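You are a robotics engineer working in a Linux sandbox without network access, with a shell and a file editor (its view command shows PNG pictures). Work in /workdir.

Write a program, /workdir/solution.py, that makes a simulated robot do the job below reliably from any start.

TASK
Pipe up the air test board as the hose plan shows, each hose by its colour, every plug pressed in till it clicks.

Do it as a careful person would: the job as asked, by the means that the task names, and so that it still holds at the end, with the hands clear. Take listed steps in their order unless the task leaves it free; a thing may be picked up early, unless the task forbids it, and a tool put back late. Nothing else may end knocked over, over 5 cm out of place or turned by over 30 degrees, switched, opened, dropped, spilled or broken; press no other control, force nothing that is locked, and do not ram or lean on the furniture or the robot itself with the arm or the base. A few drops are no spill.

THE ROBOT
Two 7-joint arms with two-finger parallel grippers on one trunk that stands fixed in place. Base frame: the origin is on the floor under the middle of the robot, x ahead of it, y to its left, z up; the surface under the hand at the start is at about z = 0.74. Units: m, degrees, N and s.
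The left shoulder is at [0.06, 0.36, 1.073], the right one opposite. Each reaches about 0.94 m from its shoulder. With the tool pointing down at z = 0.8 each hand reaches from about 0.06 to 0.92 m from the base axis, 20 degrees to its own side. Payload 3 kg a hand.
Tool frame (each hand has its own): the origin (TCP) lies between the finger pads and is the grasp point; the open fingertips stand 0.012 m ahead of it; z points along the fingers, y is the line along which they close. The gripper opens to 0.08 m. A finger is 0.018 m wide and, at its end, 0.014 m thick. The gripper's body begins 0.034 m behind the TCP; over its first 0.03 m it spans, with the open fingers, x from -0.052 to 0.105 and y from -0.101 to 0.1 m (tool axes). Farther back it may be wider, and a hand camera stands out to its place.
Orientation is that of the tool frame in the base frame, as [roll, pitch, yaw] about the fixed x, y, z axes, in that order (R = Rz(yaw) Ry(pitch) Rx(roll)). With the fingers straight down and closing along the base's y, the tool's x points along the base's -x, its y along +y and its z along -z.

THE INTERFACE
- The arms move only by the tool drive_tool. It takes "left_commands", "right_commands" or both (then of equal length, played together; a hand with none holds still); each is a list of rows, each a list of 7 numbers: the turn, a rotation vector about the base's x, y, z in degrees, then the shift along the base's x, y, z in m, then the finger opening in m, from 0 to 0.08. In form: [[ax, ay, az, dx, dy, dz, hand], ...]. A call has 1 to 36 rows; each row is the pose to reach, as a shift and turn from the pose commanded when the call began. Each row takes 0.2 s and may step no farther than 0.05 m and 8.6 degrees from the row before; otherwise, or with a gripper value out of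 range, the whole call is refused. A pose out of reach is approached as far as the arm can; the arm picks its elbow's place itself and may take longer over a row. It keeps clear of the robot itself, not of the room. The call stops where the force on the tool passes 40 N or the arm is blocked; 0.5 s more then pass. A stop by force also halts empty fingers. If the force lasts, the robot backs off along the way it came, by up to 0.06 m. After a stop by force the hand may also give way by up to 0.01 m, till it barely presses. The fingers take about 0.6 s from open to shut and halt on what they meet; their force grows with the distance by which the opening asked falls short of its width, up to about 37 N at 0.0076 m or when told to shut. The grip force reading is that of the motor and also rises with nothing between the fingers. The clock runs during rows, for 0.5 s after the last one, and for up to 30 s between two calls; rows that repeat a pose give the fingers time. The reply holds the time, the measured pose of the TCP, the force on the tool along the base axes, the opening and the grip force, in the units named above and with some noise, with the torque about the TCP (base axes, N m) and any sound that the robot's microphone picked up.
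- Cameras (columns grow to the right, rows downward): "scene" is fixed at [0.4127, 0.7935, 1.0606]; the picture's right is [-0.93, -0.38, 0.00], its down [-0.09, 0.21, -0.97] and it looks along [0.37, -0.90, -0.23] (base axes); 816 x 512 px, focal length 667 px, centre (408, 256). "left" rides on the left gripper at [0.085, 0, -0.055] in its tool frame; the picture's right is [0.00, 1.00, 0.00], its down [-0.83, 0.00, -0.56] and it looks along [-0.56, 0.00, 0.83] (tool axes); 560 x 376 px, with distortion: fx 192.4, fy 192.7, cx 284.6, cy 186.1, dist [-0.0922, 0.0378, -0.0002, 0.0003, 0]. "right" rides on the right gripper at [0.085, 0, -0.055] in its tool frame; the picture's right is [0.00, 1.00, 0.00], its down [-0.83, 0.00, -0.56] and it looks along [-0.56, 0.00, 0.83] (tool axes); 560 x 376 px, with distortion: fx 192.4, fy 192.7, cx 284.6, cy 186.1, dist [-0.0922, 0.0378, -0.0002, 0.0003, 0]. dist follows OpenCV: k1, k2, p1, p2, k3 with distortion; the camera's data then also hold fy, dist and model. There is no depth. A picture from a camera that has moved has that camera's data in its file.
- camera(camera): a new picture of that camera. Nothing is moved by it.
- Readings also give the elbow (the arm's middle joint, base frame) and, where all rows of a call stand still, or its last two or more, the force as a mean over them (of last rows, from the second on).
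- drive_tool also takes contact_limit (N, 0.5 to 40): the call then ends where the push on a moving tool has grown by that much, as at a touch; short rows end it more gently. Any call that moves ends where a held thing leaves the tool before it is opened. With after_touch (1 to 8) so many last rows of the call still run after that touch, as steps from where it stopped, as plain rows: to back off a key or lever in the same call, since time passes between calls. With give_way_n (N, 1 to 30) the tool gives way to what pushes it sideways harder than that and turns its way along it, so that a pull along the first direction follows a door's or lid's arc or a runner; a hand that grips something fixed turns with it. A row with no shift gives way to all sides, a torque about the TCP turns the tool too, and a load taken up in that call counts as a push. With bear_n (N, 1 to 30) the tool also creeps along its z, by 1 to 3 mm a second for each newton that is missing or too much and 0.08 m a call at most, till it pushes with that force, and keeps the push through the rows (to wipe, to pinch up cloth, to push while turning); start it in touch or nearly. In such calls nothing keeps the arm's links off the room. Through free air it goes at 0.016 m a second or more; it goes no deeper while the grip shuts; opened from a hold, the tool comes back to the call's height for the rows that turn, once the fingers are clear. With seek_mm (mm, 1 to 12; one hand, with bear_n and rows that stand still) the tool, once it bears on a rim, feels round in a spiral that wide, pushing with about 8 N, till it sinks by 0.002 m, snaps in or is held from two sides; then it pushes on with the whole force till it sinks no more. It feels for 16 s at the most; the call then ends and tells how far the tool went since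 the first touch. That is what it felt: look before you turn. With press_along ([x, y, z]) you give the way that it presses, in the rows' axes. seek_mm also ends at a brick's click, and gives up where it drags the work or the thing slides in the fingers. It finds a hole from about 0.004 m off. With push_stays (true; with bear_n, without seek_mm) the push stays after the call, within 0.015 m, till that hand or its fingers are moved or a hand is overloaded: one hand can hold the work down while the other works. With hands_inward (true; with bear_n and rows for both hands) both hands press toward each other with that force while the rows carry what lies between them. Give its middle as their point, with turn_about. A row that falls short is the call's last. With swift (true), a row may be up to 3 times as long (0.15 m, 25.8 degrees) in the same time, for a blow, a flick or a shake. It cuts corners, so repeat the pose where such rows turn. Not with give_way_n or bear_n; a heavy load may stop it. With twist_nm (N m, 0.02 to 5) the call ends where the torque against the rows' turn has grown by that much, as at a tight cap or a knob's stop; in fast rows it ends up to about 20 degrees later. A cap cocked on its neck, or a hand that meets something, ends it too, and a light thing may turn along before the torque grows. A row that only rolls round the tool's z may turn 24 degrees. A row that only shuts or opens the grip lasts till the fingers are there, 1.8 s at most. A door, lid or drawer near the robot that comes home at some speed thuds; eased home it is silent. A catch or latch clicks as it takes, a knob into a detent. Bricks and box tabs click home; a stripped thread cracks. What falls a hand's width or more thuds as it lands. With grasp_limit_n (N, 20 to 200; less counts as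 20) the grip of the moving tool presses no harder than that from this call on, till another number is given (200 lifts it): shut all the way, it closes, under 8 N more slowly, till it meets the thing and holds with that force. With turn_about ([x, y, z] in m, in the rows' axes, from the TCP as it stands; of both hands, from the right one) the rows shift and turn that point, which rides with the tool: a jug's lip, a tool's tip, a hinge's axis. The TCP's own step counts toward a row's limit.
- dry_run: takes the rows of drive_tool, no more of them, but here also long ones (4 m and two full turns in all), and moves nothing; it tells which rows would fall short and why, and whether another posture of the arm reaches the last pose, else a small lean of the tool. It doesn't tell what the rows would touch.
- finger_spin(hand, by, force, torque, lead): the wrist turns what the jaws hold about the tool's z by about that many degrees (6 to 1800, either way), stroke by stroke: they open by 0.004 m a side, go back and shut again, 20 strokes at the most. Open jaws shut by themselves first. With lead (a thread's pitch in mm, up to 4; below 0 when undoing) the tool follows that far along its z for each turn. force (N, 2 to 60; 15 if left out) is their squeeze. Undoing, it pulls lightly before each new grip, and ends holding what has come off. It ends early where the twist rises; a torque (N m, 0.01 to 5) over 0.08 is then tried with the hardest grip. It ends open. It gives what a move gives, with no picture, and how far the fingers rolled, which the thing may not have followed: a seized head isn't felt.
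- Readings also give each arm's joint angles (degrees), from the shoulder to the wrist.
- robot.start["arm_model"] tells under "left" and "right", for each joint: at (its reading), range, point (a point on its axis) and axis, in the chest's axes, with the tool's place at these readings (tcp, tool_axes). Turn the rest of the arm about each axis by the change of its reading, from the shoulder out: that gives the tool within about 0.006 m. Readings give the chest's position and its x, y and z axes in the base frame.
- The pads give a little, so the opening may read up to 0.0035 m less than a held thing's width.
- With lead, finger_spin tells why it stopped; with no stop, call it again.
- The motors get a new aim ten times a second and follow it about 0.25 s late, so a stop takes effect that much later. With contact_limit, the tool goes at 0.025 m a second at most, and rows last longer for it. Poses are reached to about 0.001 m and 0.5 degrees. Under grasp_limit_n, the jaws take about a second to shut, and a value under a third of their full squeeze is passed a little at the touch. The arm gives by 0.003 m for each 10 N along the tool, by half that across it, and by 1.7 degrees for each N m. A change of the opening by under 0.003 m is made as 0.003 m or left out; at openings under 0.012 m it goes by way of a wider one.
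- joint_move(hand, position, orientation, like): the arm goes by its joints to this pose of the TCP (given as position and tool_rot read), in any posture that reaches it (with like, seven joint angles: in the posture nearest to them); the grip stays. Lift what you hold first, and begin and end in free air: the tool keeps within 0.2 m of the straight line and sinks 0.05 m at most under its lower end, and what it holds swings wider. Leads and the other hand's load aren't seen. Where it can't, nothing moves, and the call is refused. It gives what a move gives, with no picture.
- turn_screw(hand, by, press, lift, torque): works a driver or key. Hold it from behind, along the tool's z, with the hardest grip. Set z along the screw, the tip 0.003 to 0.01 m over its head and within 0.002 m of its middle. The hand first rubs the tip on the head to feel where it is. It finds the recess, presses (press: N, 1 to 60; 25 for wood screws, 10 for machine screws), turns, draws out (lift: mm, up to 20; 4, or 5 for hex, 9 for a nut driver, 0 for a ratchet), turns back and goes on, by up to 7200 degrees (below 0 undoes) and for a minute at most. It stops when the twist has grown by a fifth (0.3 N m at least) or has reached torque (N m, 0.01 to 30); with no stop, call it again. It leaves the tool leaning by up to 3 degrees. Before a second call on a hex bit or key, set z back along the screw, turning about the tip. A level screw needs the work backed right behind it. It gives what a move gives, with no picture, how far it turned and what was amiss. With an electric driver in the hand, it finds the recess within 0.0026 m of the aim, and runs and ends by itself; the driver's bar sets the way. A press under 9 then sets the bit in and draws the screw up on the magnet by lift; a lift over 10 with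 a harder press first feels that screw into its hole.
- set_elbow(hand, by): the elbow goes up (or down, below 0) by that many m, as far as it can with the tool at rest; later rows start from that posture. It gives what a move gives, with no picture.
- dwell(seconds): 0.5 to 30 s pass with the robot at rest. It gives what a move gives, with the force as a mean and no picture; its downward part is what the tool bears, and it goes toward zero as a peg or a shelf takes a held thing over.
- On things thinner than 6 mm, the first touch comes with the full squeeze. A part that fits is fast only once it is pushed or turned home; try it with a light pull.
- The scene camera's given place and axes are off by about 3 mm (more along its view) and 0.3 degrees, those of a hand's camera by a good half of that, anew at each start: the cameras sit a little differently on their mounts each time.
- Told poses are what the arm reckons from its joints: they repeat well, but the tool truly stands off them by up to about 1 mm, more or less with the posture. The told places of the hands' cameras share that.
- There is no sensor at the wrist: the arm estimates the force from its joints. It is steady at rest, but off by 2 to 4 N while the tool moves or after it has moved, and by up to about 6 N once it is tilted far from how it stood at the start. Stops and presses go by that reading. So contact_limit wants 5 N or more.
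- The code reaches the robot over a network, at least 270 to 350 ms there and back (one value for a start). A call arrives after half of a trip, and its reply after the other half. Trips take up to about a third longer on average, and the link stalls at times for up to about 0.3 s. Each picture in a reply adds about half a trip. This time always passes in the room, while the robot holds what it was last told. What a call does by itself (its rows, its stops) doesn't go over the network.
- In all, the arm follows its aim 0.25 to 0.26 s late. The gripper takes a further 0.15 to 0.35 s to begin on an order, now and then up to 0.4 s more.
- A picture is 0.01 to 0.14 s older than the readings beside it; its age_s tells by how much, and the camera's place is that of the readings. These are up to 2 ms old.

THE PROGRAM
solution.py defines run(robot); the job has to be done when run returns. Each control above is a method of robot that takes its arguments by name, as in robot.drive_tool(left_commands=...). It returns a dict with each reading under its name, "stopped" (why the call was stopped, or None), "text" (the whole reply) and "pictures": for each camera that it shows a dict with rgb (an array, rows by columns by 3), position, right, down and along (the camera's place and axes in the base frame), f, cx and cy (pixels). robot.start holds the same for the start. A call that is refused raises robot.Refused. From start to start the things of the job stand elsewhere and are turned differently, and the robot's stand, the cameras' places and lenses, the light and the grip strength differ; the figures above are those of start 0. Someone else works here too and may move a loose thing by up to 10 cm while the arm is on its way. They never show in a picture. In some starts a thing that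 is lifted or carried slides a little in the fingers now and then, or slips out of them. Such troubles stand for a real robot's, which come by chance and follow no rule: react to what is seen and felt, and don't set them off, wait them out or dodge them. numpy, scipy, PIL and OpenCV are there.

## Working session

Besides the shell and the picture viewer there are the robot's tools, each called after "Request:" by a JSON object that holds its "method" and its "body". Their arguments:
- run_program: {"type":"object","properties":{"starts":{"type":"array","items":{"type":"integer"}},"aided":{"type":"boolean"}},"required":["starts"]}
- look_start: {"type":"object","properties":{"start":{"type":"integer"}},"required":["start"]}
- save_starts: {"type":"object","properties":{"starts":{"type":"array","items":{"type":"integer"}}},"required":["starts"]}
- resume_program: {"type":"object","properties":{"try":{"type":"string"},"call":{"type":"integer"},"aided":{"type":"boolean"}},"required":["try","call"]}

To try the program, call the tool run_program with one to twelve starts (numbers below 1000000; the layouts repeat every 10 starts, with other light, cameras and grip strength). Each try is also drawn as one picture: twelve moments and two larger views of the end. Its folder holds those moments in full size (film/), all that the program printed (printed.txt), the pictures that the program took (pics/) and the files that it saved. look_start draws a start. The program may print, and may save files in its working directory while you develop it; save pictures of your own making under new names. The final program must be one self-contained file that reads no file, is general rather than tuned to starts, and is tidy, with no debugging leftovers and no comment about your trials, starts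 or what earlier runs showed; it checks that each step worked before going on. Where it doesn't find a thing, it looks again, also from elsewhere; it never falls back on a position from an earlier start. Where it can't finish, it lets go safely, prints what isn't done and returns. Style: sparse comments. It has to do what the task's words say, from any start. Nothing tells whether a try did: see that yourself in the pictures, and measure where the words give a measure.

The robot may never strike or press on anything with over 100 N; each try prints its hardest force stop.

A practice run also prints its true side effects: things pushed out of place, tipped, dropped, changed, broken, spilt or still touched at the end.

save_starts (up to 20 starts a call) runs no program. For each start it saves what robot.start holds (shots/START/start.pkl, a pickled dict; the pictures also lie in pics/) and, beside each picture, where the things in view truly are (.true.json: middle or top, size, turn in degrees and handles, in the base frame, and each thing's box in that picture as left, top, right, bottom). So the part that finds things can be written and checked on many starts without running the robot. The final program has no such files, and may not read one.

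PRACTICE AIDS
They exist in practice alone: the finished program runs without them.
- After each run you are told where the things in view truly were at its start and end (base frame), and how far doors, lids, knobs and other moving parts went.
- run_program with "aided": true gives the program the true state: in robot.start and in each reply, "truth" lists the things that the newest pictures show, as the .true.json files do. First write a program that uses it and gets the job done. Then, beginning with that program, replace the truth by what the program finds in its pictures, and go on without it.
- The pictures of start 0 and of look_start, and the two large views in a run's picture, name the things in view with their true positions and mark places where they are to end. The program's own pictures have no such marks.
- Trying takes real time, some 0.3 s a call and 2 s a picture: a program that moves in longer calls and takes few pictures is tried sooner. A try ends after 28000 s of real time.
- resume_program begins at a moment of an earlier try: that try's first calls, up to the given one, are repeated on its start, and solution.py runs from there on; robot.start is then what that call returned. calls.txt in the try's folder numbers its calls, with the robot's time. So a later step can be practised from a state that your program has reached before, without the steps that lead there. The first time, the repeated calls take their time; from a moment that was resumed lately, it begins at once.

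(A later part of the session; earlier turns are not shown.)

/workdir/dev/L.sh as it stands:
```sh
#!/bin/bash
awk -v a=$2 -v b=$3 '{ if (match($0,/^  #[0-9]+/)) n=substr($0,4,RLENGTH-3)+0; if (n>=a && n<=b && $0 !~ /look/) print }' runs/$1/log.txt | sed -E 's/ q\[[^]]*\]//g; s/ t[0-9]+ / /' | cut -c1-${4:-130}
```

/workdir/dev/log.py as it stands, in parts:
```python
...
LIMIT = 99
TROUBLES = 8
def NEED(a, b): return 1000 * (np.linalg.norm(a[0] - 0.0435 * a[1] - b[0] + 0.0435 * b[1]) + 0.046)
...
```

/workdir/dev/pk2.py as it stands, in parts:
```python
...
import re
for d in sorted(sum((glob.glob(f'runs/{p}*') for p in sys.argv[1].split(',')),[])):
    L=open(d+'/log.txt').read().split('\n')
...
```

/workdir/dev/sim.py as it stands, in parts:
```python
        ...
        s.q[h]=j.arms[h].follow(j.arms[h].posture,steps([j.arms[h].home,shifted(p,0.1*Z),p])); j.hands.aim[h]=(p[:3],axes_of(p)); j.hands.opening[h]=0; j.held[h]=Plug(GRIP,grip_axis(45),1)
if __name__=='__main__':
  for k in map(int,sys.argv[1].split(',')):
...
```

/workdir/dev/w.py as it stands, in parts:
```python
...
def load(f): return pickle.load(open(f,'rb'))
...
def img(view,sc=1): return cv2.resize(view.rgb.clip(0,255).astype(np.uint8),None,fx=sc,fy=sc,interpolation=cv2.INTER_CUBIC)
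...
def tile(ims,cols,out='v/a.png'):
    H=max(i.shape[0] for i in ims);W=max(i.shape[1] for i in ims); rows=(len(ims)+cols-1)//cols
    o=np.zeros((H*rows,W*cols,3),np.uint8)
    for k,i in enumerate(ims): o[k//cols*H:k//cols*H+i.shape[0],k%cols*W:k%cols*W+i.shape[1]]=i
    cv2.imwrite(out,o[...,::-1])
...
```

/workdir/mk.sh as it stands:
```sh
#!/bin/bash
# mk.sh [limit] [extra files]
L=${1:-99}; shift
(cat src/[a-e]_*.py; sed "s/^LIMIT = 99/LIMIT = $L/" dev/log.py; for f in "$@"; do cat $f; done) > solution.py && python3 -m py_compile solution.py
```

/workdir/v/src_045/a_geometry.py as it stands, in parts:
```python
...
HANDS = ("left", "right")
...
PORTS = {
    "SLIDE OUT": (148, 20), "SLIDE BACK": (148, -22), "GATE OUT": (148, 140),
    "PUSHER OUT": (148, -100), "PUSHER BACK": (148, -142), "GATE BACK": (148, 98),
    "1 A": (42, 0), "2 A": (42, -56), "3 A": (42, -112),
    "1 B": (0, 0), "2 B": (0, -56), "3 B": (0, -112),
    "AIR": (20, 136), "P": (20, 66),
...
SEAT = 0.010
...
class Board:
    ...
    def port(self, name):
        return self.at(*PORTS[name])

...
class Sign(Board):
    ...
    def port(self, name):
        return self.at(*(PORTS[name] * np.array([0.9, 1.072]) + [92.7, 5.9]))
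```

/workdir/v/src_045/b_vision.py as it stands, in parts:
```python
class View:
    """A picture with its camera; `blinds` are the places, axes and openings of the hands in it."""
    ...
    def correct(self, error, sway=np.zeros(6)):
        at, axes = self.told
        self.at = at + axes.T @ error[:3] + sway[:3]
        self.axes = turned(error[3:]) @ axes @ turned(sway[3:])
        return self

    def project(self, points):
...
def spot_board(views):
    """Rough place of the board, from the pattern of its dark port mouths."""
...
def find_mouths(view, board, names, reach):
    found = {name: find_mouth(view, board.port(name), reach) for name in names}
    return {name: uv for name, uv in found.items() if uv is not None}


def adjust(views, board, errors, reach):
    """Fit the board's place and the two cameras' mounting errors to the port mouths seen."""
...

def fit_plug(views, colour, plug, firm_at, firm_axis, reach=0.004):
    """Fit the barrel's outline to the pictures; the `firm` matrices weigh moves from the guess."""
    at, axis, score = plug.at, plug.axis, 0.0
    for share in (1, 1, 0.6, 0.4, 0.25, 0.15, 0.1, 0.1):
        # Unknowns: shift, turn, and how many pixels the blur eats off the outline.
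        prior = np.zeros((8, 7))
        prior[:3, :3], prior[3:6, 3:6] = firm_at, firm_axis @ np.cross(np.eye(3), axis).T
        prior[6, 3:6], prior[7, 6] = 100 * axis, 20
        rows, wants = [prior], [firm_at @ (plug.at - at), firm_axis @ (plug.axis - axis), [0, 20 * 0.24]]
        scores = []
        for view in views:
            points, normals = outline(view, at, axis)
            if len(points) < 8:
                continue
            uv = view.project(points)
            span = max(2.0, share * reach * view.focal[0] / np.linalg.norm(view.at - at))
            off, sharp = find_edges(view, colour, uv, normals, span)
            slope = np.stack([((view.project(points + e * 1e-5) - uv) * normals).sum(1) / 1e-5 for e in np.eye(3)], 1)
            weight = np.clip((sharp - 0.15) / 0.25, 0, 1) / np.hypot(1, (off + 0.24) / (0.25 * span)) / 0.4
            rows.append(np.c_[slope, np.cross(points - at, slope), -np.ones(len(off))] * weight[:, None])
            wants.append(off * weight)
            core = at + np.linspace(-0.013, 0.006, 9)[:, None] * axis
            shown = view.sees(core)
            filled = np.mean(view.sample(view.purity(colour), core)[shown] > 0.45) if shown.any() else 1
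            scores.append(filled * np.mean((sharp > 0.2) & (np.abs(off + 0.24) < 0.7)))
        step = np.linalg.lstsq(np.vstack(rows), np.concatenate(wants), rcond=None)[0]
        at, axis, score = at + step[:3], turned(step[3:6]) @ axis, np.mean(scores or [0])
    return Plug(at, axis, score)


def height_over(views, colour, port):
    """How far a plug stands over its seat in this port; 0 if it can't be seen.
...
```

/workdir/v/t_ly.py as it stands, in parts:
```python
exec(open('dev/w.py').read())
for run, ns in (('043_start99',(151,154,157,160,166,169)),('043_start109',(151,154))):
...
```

```bash
cd /workdir && cat > dev/ver.py <<'E'
# ver.py RUNPREFIX : heights of all 14 plugs in the last four pictures of plain runs
exec(open('dev/w.py').read())
def col(n): return 'red' if n in('AIR','P') else 'blue' if n[-1] in 'AT' else 'yellow'
def view_of(f):
    p=json.load(open(f)); p['rgb']=cv2.imread(f[:-5]+'.png')[...,::-1]; hand=f[:-5].split('_')[-1]
    if hand=='scene': return View(p)
    v=View(p,hand); M=np.array([[0,1,0],[-0.829,0,-0.559],[-0.559,0,0.829]]); A=v.axes.T@M
    v.blinds=[(v.at-A@np.array([0.085,0,-0.055]),A,0.08)]; return v
def scored(views, colour, port):
    box={}; ff=fit_plug
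    def g(*a,**k): box['f']=r=ff(*a,**k); return r
    globals()['fit_plug']=g; height_over(views,colour,port); globals()['fit_plug']=ff
    f=box['f']; return (f.at-port-SEAT*Z)[2], f.score
def final(d):
    fs=[f for f in sorted(glob.glob(d+'/pics/*.json')) if not f.split('/')[-1].startswith('000')]
    first=[view_of(f) for f in fs[:6]]; b=spot_board(first[:2]); E={h:np.zeros(6) for h in HANDS}
    for r in (0.007,0.003): b,E,m=adjust(first,b,E,r)
    return [v.correct(E[v.hand]) for v in map(view_of,fs[-4:])], b
if __name__=='__main__':
    ims=[]
    for d in sorted(sum((glob.glob(f'runs/{p}*') for p in sys.argv[1].split(',')),[])):
        vs,b=final(d); r={n:scored(vs,col(n),b.port(n)) for n in PORTS}
        opened=set().union(*[find_mouths(v,b,PORTS,0.002).keys() for v in vs])
        print(d[5:],*[f"{n[0]+n.split()[-1][0]}{h*1000:+.1f}{'?' if s<0.3 else ''}" for n,(h,s) in r.items()],'open',opened or '-')
        for v in vs[2:3]:
            uv=v.project(np.array([b.port(n)+z*Z for n in PORTS for z in (-0.01,0.04)])); lo=(uv.min(0)-14).clip(0).astype(int); hi=(uv.max(0)+14).astype(int)
            im=cv2.resize(img(v)[lo[1]:hi[1],lo[0]:hi[0]][::-1,::-1],None,fx=2,fy=2,interpolation=cv2.INTER_CUBIC); cv2.putText(im,d[9:],(4,14),0,0.5,(0,255,0),1); ims.append(im)
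    tile(ims,4)
E
rm -f v/a.png; python3 dev/ver.py 045
```

```text
045_start110 SO-0.8 SB-0.5 GO-0.7 PO-1.0 PB-0.5 GB-0.9 1A-1.0 2A-0.9 3A+0.1 1B-1.0 2B-0.8 3B-0.6 AA-1.2 PP-0.9 open -
045_start111 SO+0.9 SB-0.5 GO-0.5 PO-0.5 PB+0.0 GB-0.0 1A+0.0 2A+0.1 3A+0.4 1B-0.6 2B-0.3 3B-0.1 AA-0.1 PP-0.4 open -
045_start112 SO-1.0 SB-0.7 GO-0.9 PO-1.0 PB-0.3 GB-0.8 1A-0.8 2A-0.4 3A+0.4 1B-0.9 2B-0.6 3B-0.2 AA-1.6 PP-0.8 open -
045_start113 SO-0.1 SB-0.5 GO-0.0 PO-1.2 PB-0.5 GB-0.4 1A-0.6 2A-0.4 3A+0.1 1B-0.9 2B-0.9 3B-0.0 AA-0.8 PP-0.5 open -
045_start114 SO-1.1 SB+0.0 GO-0.1 PO-0.1 PB+0.7 GB+0.3 1A-0.3 2A-0.0 3A+0.2 1B-0.4 2B-0.7 3B+0.4 AA-0.5 PP-0.2 open -
045_start115 SO-1.1 SB-0.7 GO-1.1 PO+0.0 PB+0.1 GB-0.8 1A-0.4 2A-0.5 3A+0.5 1B-0.8 2B-0.7 3B-0.4 AA-1.5 PP-0.5 open -
045_start116 SO-0.5 SB-0.6 GO-0.4 PO+0.1 PB+0.5 GB-0.1 1A-0.3 2A-0.0 3A+0.4 1B-0.7 2B-0.5 3B+0.1 AA-0.3 PP-0.1 open -
045_start117 SO+0.6 SB-0.0 GO-0.3 PO-0.3 PB+0.0 GB+0.4 1A+0.5 2A-0.8 3A-1.0 1B-0.4 2B-0.1 3B+0.5 AA-0.3 PP-0.3 open -
045_start118 SO-0.2 SB+0.0 GO-0.0 PO-0.6 PB-0.2 GB-0.1 1A+0.2 2A-0.3 3A-0.0 1B-0.4 2B-0.4 3B+0.8 AA+0.4 PP-0.2 open -
045_start119 SO-0.0 SB-0.9 GO-0.6 PO-0.1 PB+0.0 GB-0.3 1A-0.3 2A-0.2 3A+0.2 1B-0.7 2B-0.8 3B-0.1 AA-0.0 PP-0.3 open -
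045_start120 SO-0.1 SB-0.7 GO-0.4 PO-1.1 PB-0.4 GB-0.2 1A-0.5 2A-0.8 3A+0.1 1B-0.9 2B-0.9 3B-0.2 AA-0.6 PP-0.7 open -
045_start129 SO-1.3? SB-0.3 GO-0.8 PO-1.6 PB-0.7 GB-0.5 1A-1.0 2A-1.3 3A-0.3 1B-1.3 2B-1.3 3B-1.0 AA-1.2 PP-0.6 open -
```

View /workdir/v/a.png

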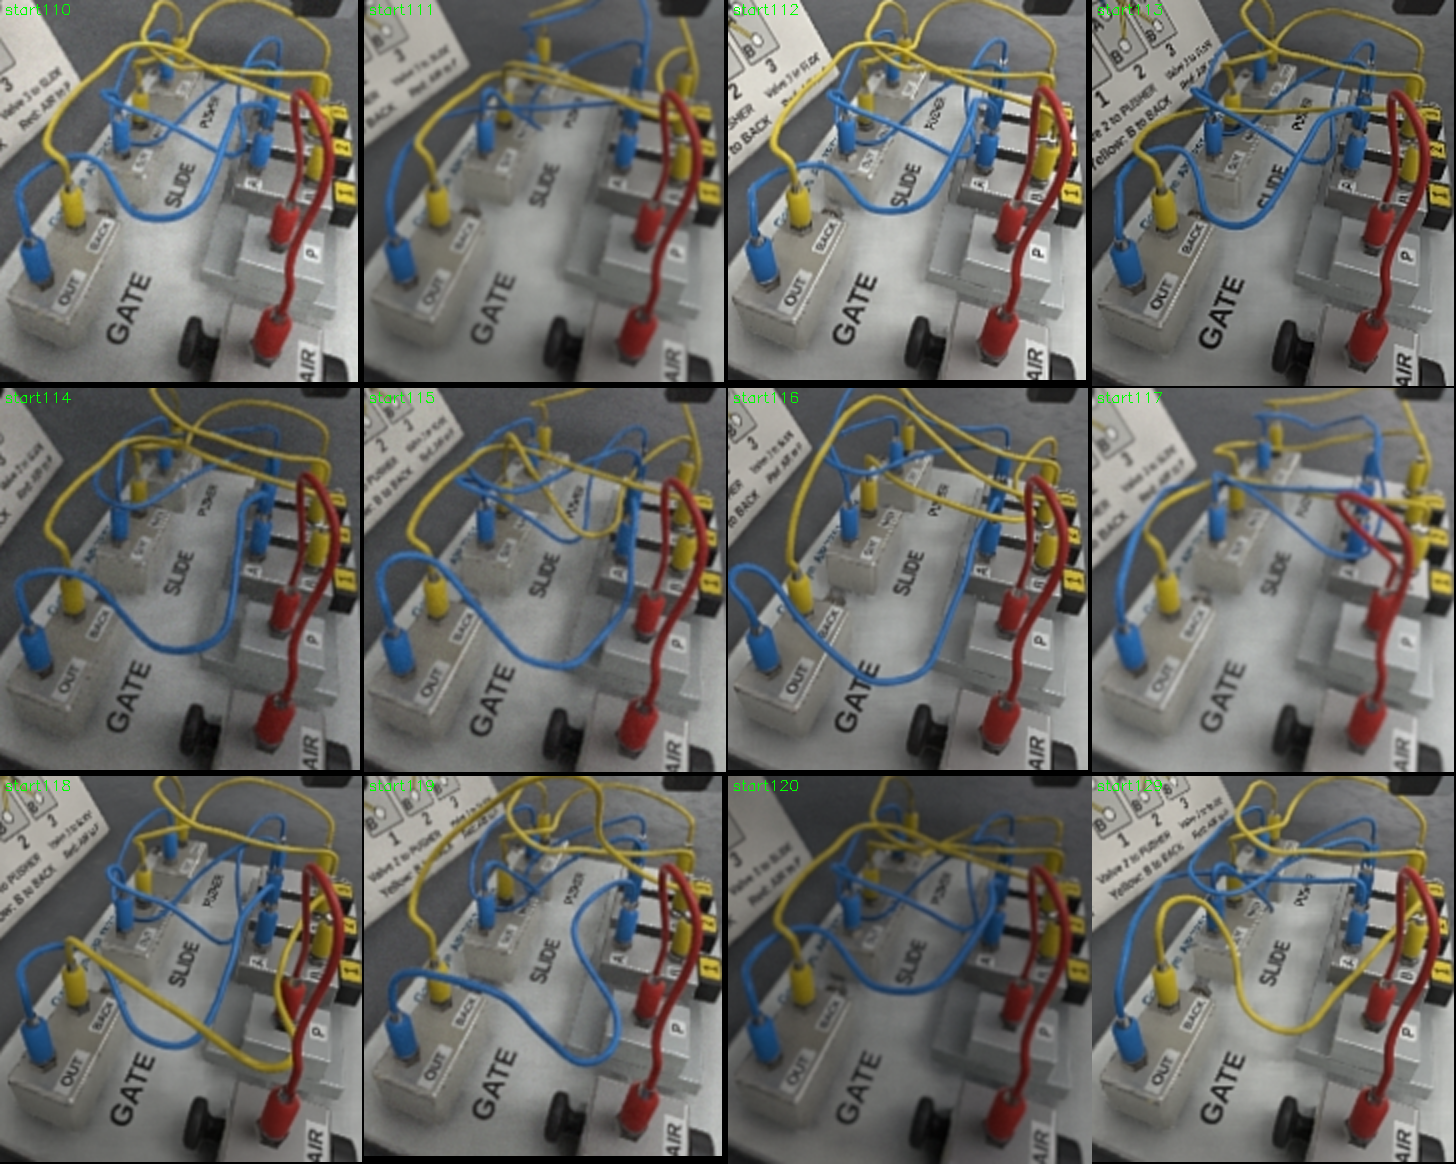

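```bash
cd /workdir && for k in 113 129; do echo == $k; cat runs/045_start$k/printed.txt; awk '{c=($3=="camera")?"c":($3=="joint_move")?"J":"d"; printf "%s", c; if (NR%100==0) print ""}' runs/045_start$k/calls.txt; echo; done; head -3 runs/045_start113/calls.txt; echo; awk '{c=($3=="camera")?"c":($3=="joint_move")?"J":"d"; printf "%s", c; if (NR%100==0) print ""}' runs/045_start112/calls.txt
```

```text
== 113
Trying again: stopped in row 4 
dddddddddddddddddddddddddddddddddddddddddddddddddddddddddddddddddddddddddddddddddddddddddddddddddddd
dddddddddddddddddddddddddddddddddddddddddddddddddddddddddddddddddddddddddddddddddddddddddddddddddddd
dddddddddddddddddddddddddddddddddddddddddddddddddddddddddddddddddddddddddddddddddddddddddddddddddddd
ddddddddddddddddddddddddddddddddddddddddddddddddddddddddddddddddddddddddddddddddddddddddddddddddddd
== 129
Trying again: stopped in row 1 
Trying again: a plug slipped in the fingers
dddddddddddddddddddddddddddddddddddddddddddddddddddddddddddddddddddddddddddddddddddddddddddddddddddd
dddddddddddddddddddddddddddddddddddddddddddddddddddddddddddddddddddddddddddddddddddddddddddddddddddd
dddddddddddddddddddddddddddddddddddddddddddddddddddddddddddddddddddddddddddddddddddddddddddddddddddd
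dddddddddddddddddddddddddddddddddddddddddddddddddddddddddddddddddddddddddddddddddddddddddddddddddddd
dddddddd
1 3.0 s drive_tool
2 3.3 s camera
3 3.8 s camera

dddddddddddddddddddddddddddddddddddddddddddddddddddddddddddddddddddddddddddddddddddddddddddddddddddd
dddddddddddddddddddddddddddddddddddddddddddddddddddddddddddddddddddddddddddddddddddddddddddddddddddd
dddddddddddddddddddddddddddddddddddddddddddddddddddddddddddddddddddddddddddddddddddddddddddddddddddd
ddddddddddddddddddddddddddddddddddddddddddddddddddddd
```

View /workdir/runs/045_start113/film.png

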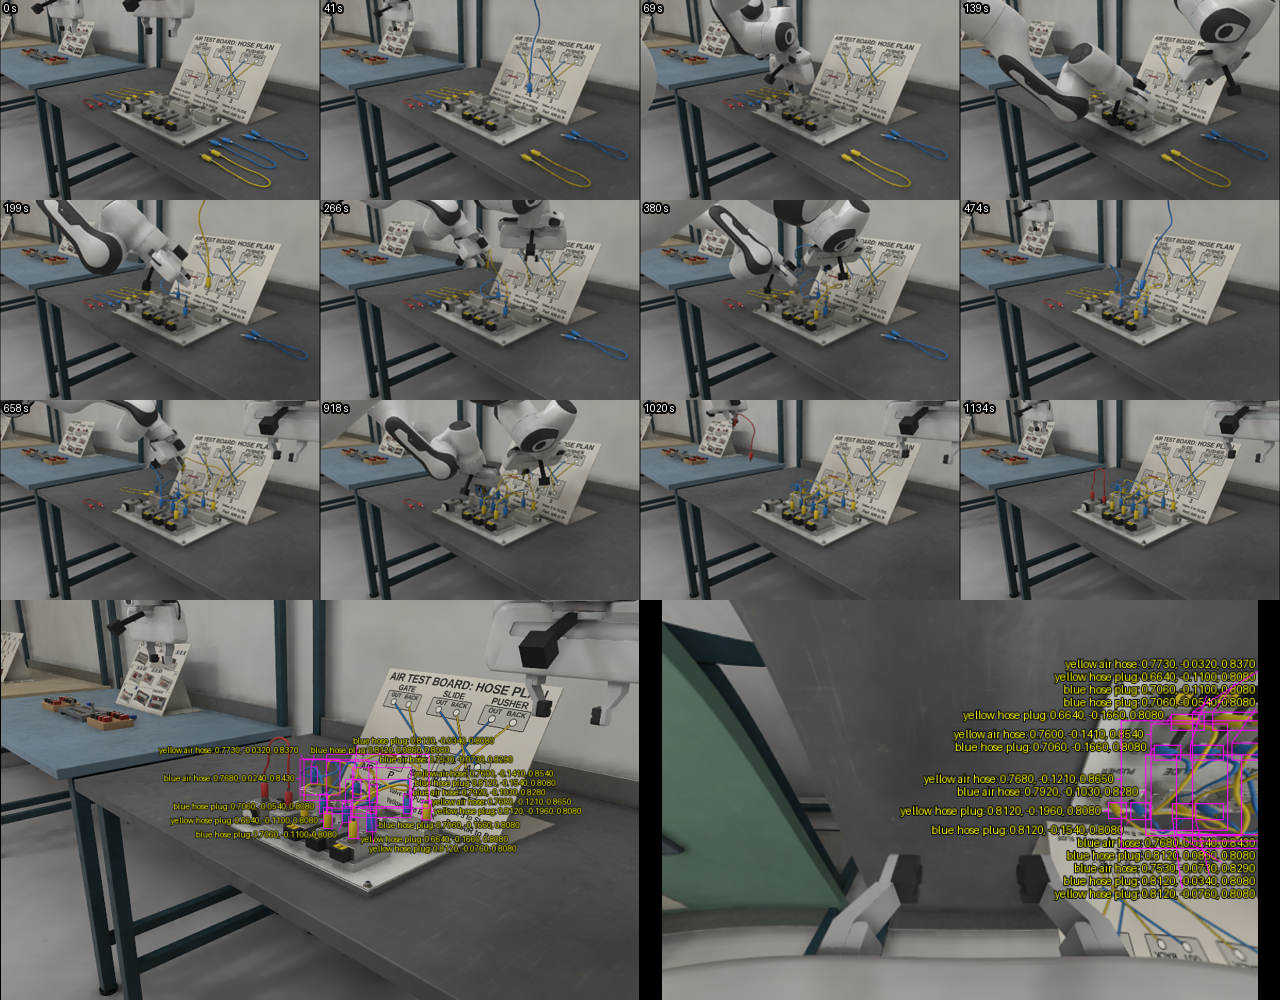

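```bash
cd /workdir && for k in 112 113 129 115 120; do echo == $k; awk '{c=($4=="camera")?"c":($4=="joint_move")?"J":"d"; printf "%s", c; if (NR%10==0) printf " "; if (NR%100==0) print ""}' runs/045_start$k/calls.txt; echo; done; dev/L.sh 039_start75 0 999 230 | grep -B8 -A6 "stopped in row" | grep -v "contact" | head -60
```

```text
== 112
dccdccdJdc cdccddcddd ddcdcdcddd dddccddddc cddddccddd dccddJdccd dcdddddcdc dcddddddcc dddddccddJ ddccddddcc 
ddJdccddcd ddddcdcdcd dddccddddc cddddddccd dddccddddc cddJdccddc dddddcdcdc ddddccdddd ccddddccdd dddccddJdc 
cddcdddddc dcdcddddcc ddddccddJd dccddddccd dJdccddcdd dddcdcdcdd ddddccdddd dccdccdddd dddccddJdd ccddddccdd 
Jdccddcddd ddcdcdcddd dccddddccd dJddccdddd ccddJdccdc cdd
== 113
dccdccdJJd ccdccddcdd dddcdcdcdd ddddccdddd ccddddccdd dddccddJdc cddcdddddc dcdcdddddd ccdccddddd dccddJddcc 
ddddccddJd ccddcddddd cdcdcddddc cdddddccdd ddccddddcc ddJdccddcd ddddcdcdcd dddccddddc cddddccddd dccddJdccd 
dcdddddcdc dcddddccdd ddccddJddc cddddccddJ dccddcdddd dcdcdcdddd ddccdddddc cdddddccdc cddddddccd dddddddddd 
ddddddddJd ddddddccdd dddccddddc cddddccddJ dccdccddcc ddcdddddcd cdcddddccd dddccddJdd ccddddccdd Jdccdccdd
== 129
dccdccdJJd ccdccddcdd dddcdcdcdd ddddccdddd ccdddddccd dddccddJdc cddcdddddc dcdcdddddd ccdddddccd dddccddddc 
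cddJdccddc dddddcdcdc ddddccdddd dccddJddcc ddddccdddd ccddJdccdd cdcddddddc cddcdddddd Jdccddcddd ddcdcdcddd 
dccddddccd dddccddddc cddJdccddc dddddcdcdc ddddccdddd ccddJddccd dddccddJdc cddcddddcd cdcdddddcd cdcddddddc 
cdddddccdd dddccddddd dccddddddd dddddddddc cddddccddd dccddJdccd dcdddddcdc dcddddccdd ddccddJddc cddddccddJ 
dccdccdd
== 115
dccdccdJJd ccdccddcdd dddcdcdcdd ddddccdddd ccddddccdd ddccddJdcc ddcdddddcd cdcddddddc cdddddccdd ddccddddcc 
ddJdccddcd ddddcdcdcd dddccddddd ccddddccdd ddccddJdcc ddcdddddcd cdcddddccd ccdddddccd dddccddddc cddJdccddc 
dddddcdcdc ddddccdddd dccddddccd dddddccddJ dccddcdddd dcdcdcdddd ddccdddddc cdccdddddc cddddddccd ddddccdccd 
dddddddccd dJddccdddd ccddJdccdd cdddddcdcd cddddccddd dccddJddcc dddddddddd ddccddddJd dddddddccd ddddccddJd 
ccdccdd
== 120
dccdccdJdc cdccddcddd ddcdcdcddd dddccddddc cddddccddd dccddJdccd dcdddddcdc dcddddddcc dccdddddcc dddddcdcdc 
dcdcdcdcdd ddJdcdcdcd dddddccdcc dccddddddd ccddddccdd dddccddJdc cddcdddddc dcdcddddcc dddddccddd dccddddccd 
dddccddJdc cddcdddddc dcdcddddcc ddddccdddd ccddddccdd Jdccddcddd ddcdcdcddd dccdddddcc ddJddccddd dccddJdccd 
dcdddddcdc dcddddddcc dddddccddJ ddccddddcc ddJdccddcd ddddcdcdcd dddccddddc cddJddccdc cddddddccd dJdccdccdd 

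  #31 gap18 room46 need210 l [775.3 141.9 917.6] y-80 l32 F[1 1 1] w13.0 r [724.3  12.5 846.8] y-0 l10 F[0 0 1] w12.6 
  #32 gap13 room12 need209 r [708.3  12.2 857.3] y-0 l10 F[0 0 0] w13.0 
  #33 gap13 room56 need207 l [832.1  91.  917.3] y-70 l40 F[ 2 -1  0] w13.0 r [803.9 -37.9 858.8] y25 l15 F[-1  0  0] w13.0 
  measured True at [-4.9 -0.4 14.9] angle 15.7 side -0.0 tip [ 1.4 -0.4 37.6] score 0.80
enter ['right', 'SLIDE OUT'] after #35
  #36 gap16 room23 need196 r [803.7 -37.8 830.1] y25 l16 F[-5 -1  8] w13.0 
press ['right', 'SLIDE OUT'] after #36
  #37 gap34 room7 need208 r [803.7 -37.6 824.2] y25 l17 F[-5  0 20] w13.0 
  #38 gap47 room3 need211 r [803.8 -37.6 820. ] y25 l17 F[-1  0  2] w13.0 stopped in row 3 (right hand): the force on the tool passed its limit at 40 N (the readings are from after the stop); the commanded pose is now the measured
back_off [] after #38
TROUBLE stopped in row 3 (right hand): the force on the tool passed its limit at 40 N (the readings are from after the stop); the commanded pose is now the measured one
  #39 gap36 room17 need199 l [832.   90.6 917.6] y-70 l40 F[ 2  0 -1] w13.0 r [803.8 -37.6 820. ] y25 l17 F[-2  0  2] w13.0 
  #40 gap36 room46 need199 l [832.   90.2 976. ] y-70 l40 F[ 2  0 -1] w13.0 r [803.9 -37.2 877.7] y25 l17 F[ 0 -1  1] w13.0  heard: pop
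insert ['right', 'SLIDE OUT'] after #40
  #41 gap16 room57 need187 l [831.7  90.5 918. ] y-70 l40 F[1 1 1] w13.0 r [804.6 -37.5 858.9] y25 l16 F[0 1 1] w13.0 
  measured True at [-4.7 -0.3 15. ] angle 17.1 side -0.1 tip [ 2.2 -0.3 37.5] score 0.82
enter ['right', 'SLIDE OUT'] after #43
```

```bash
cd /workdir && cp solution.py v/final_045.py && sed -i 's/^TROUBLES = 8/TROUBLES = 14/' dev/log.py && ./mk.sh 99 && echo ok
```

```text
ok
```

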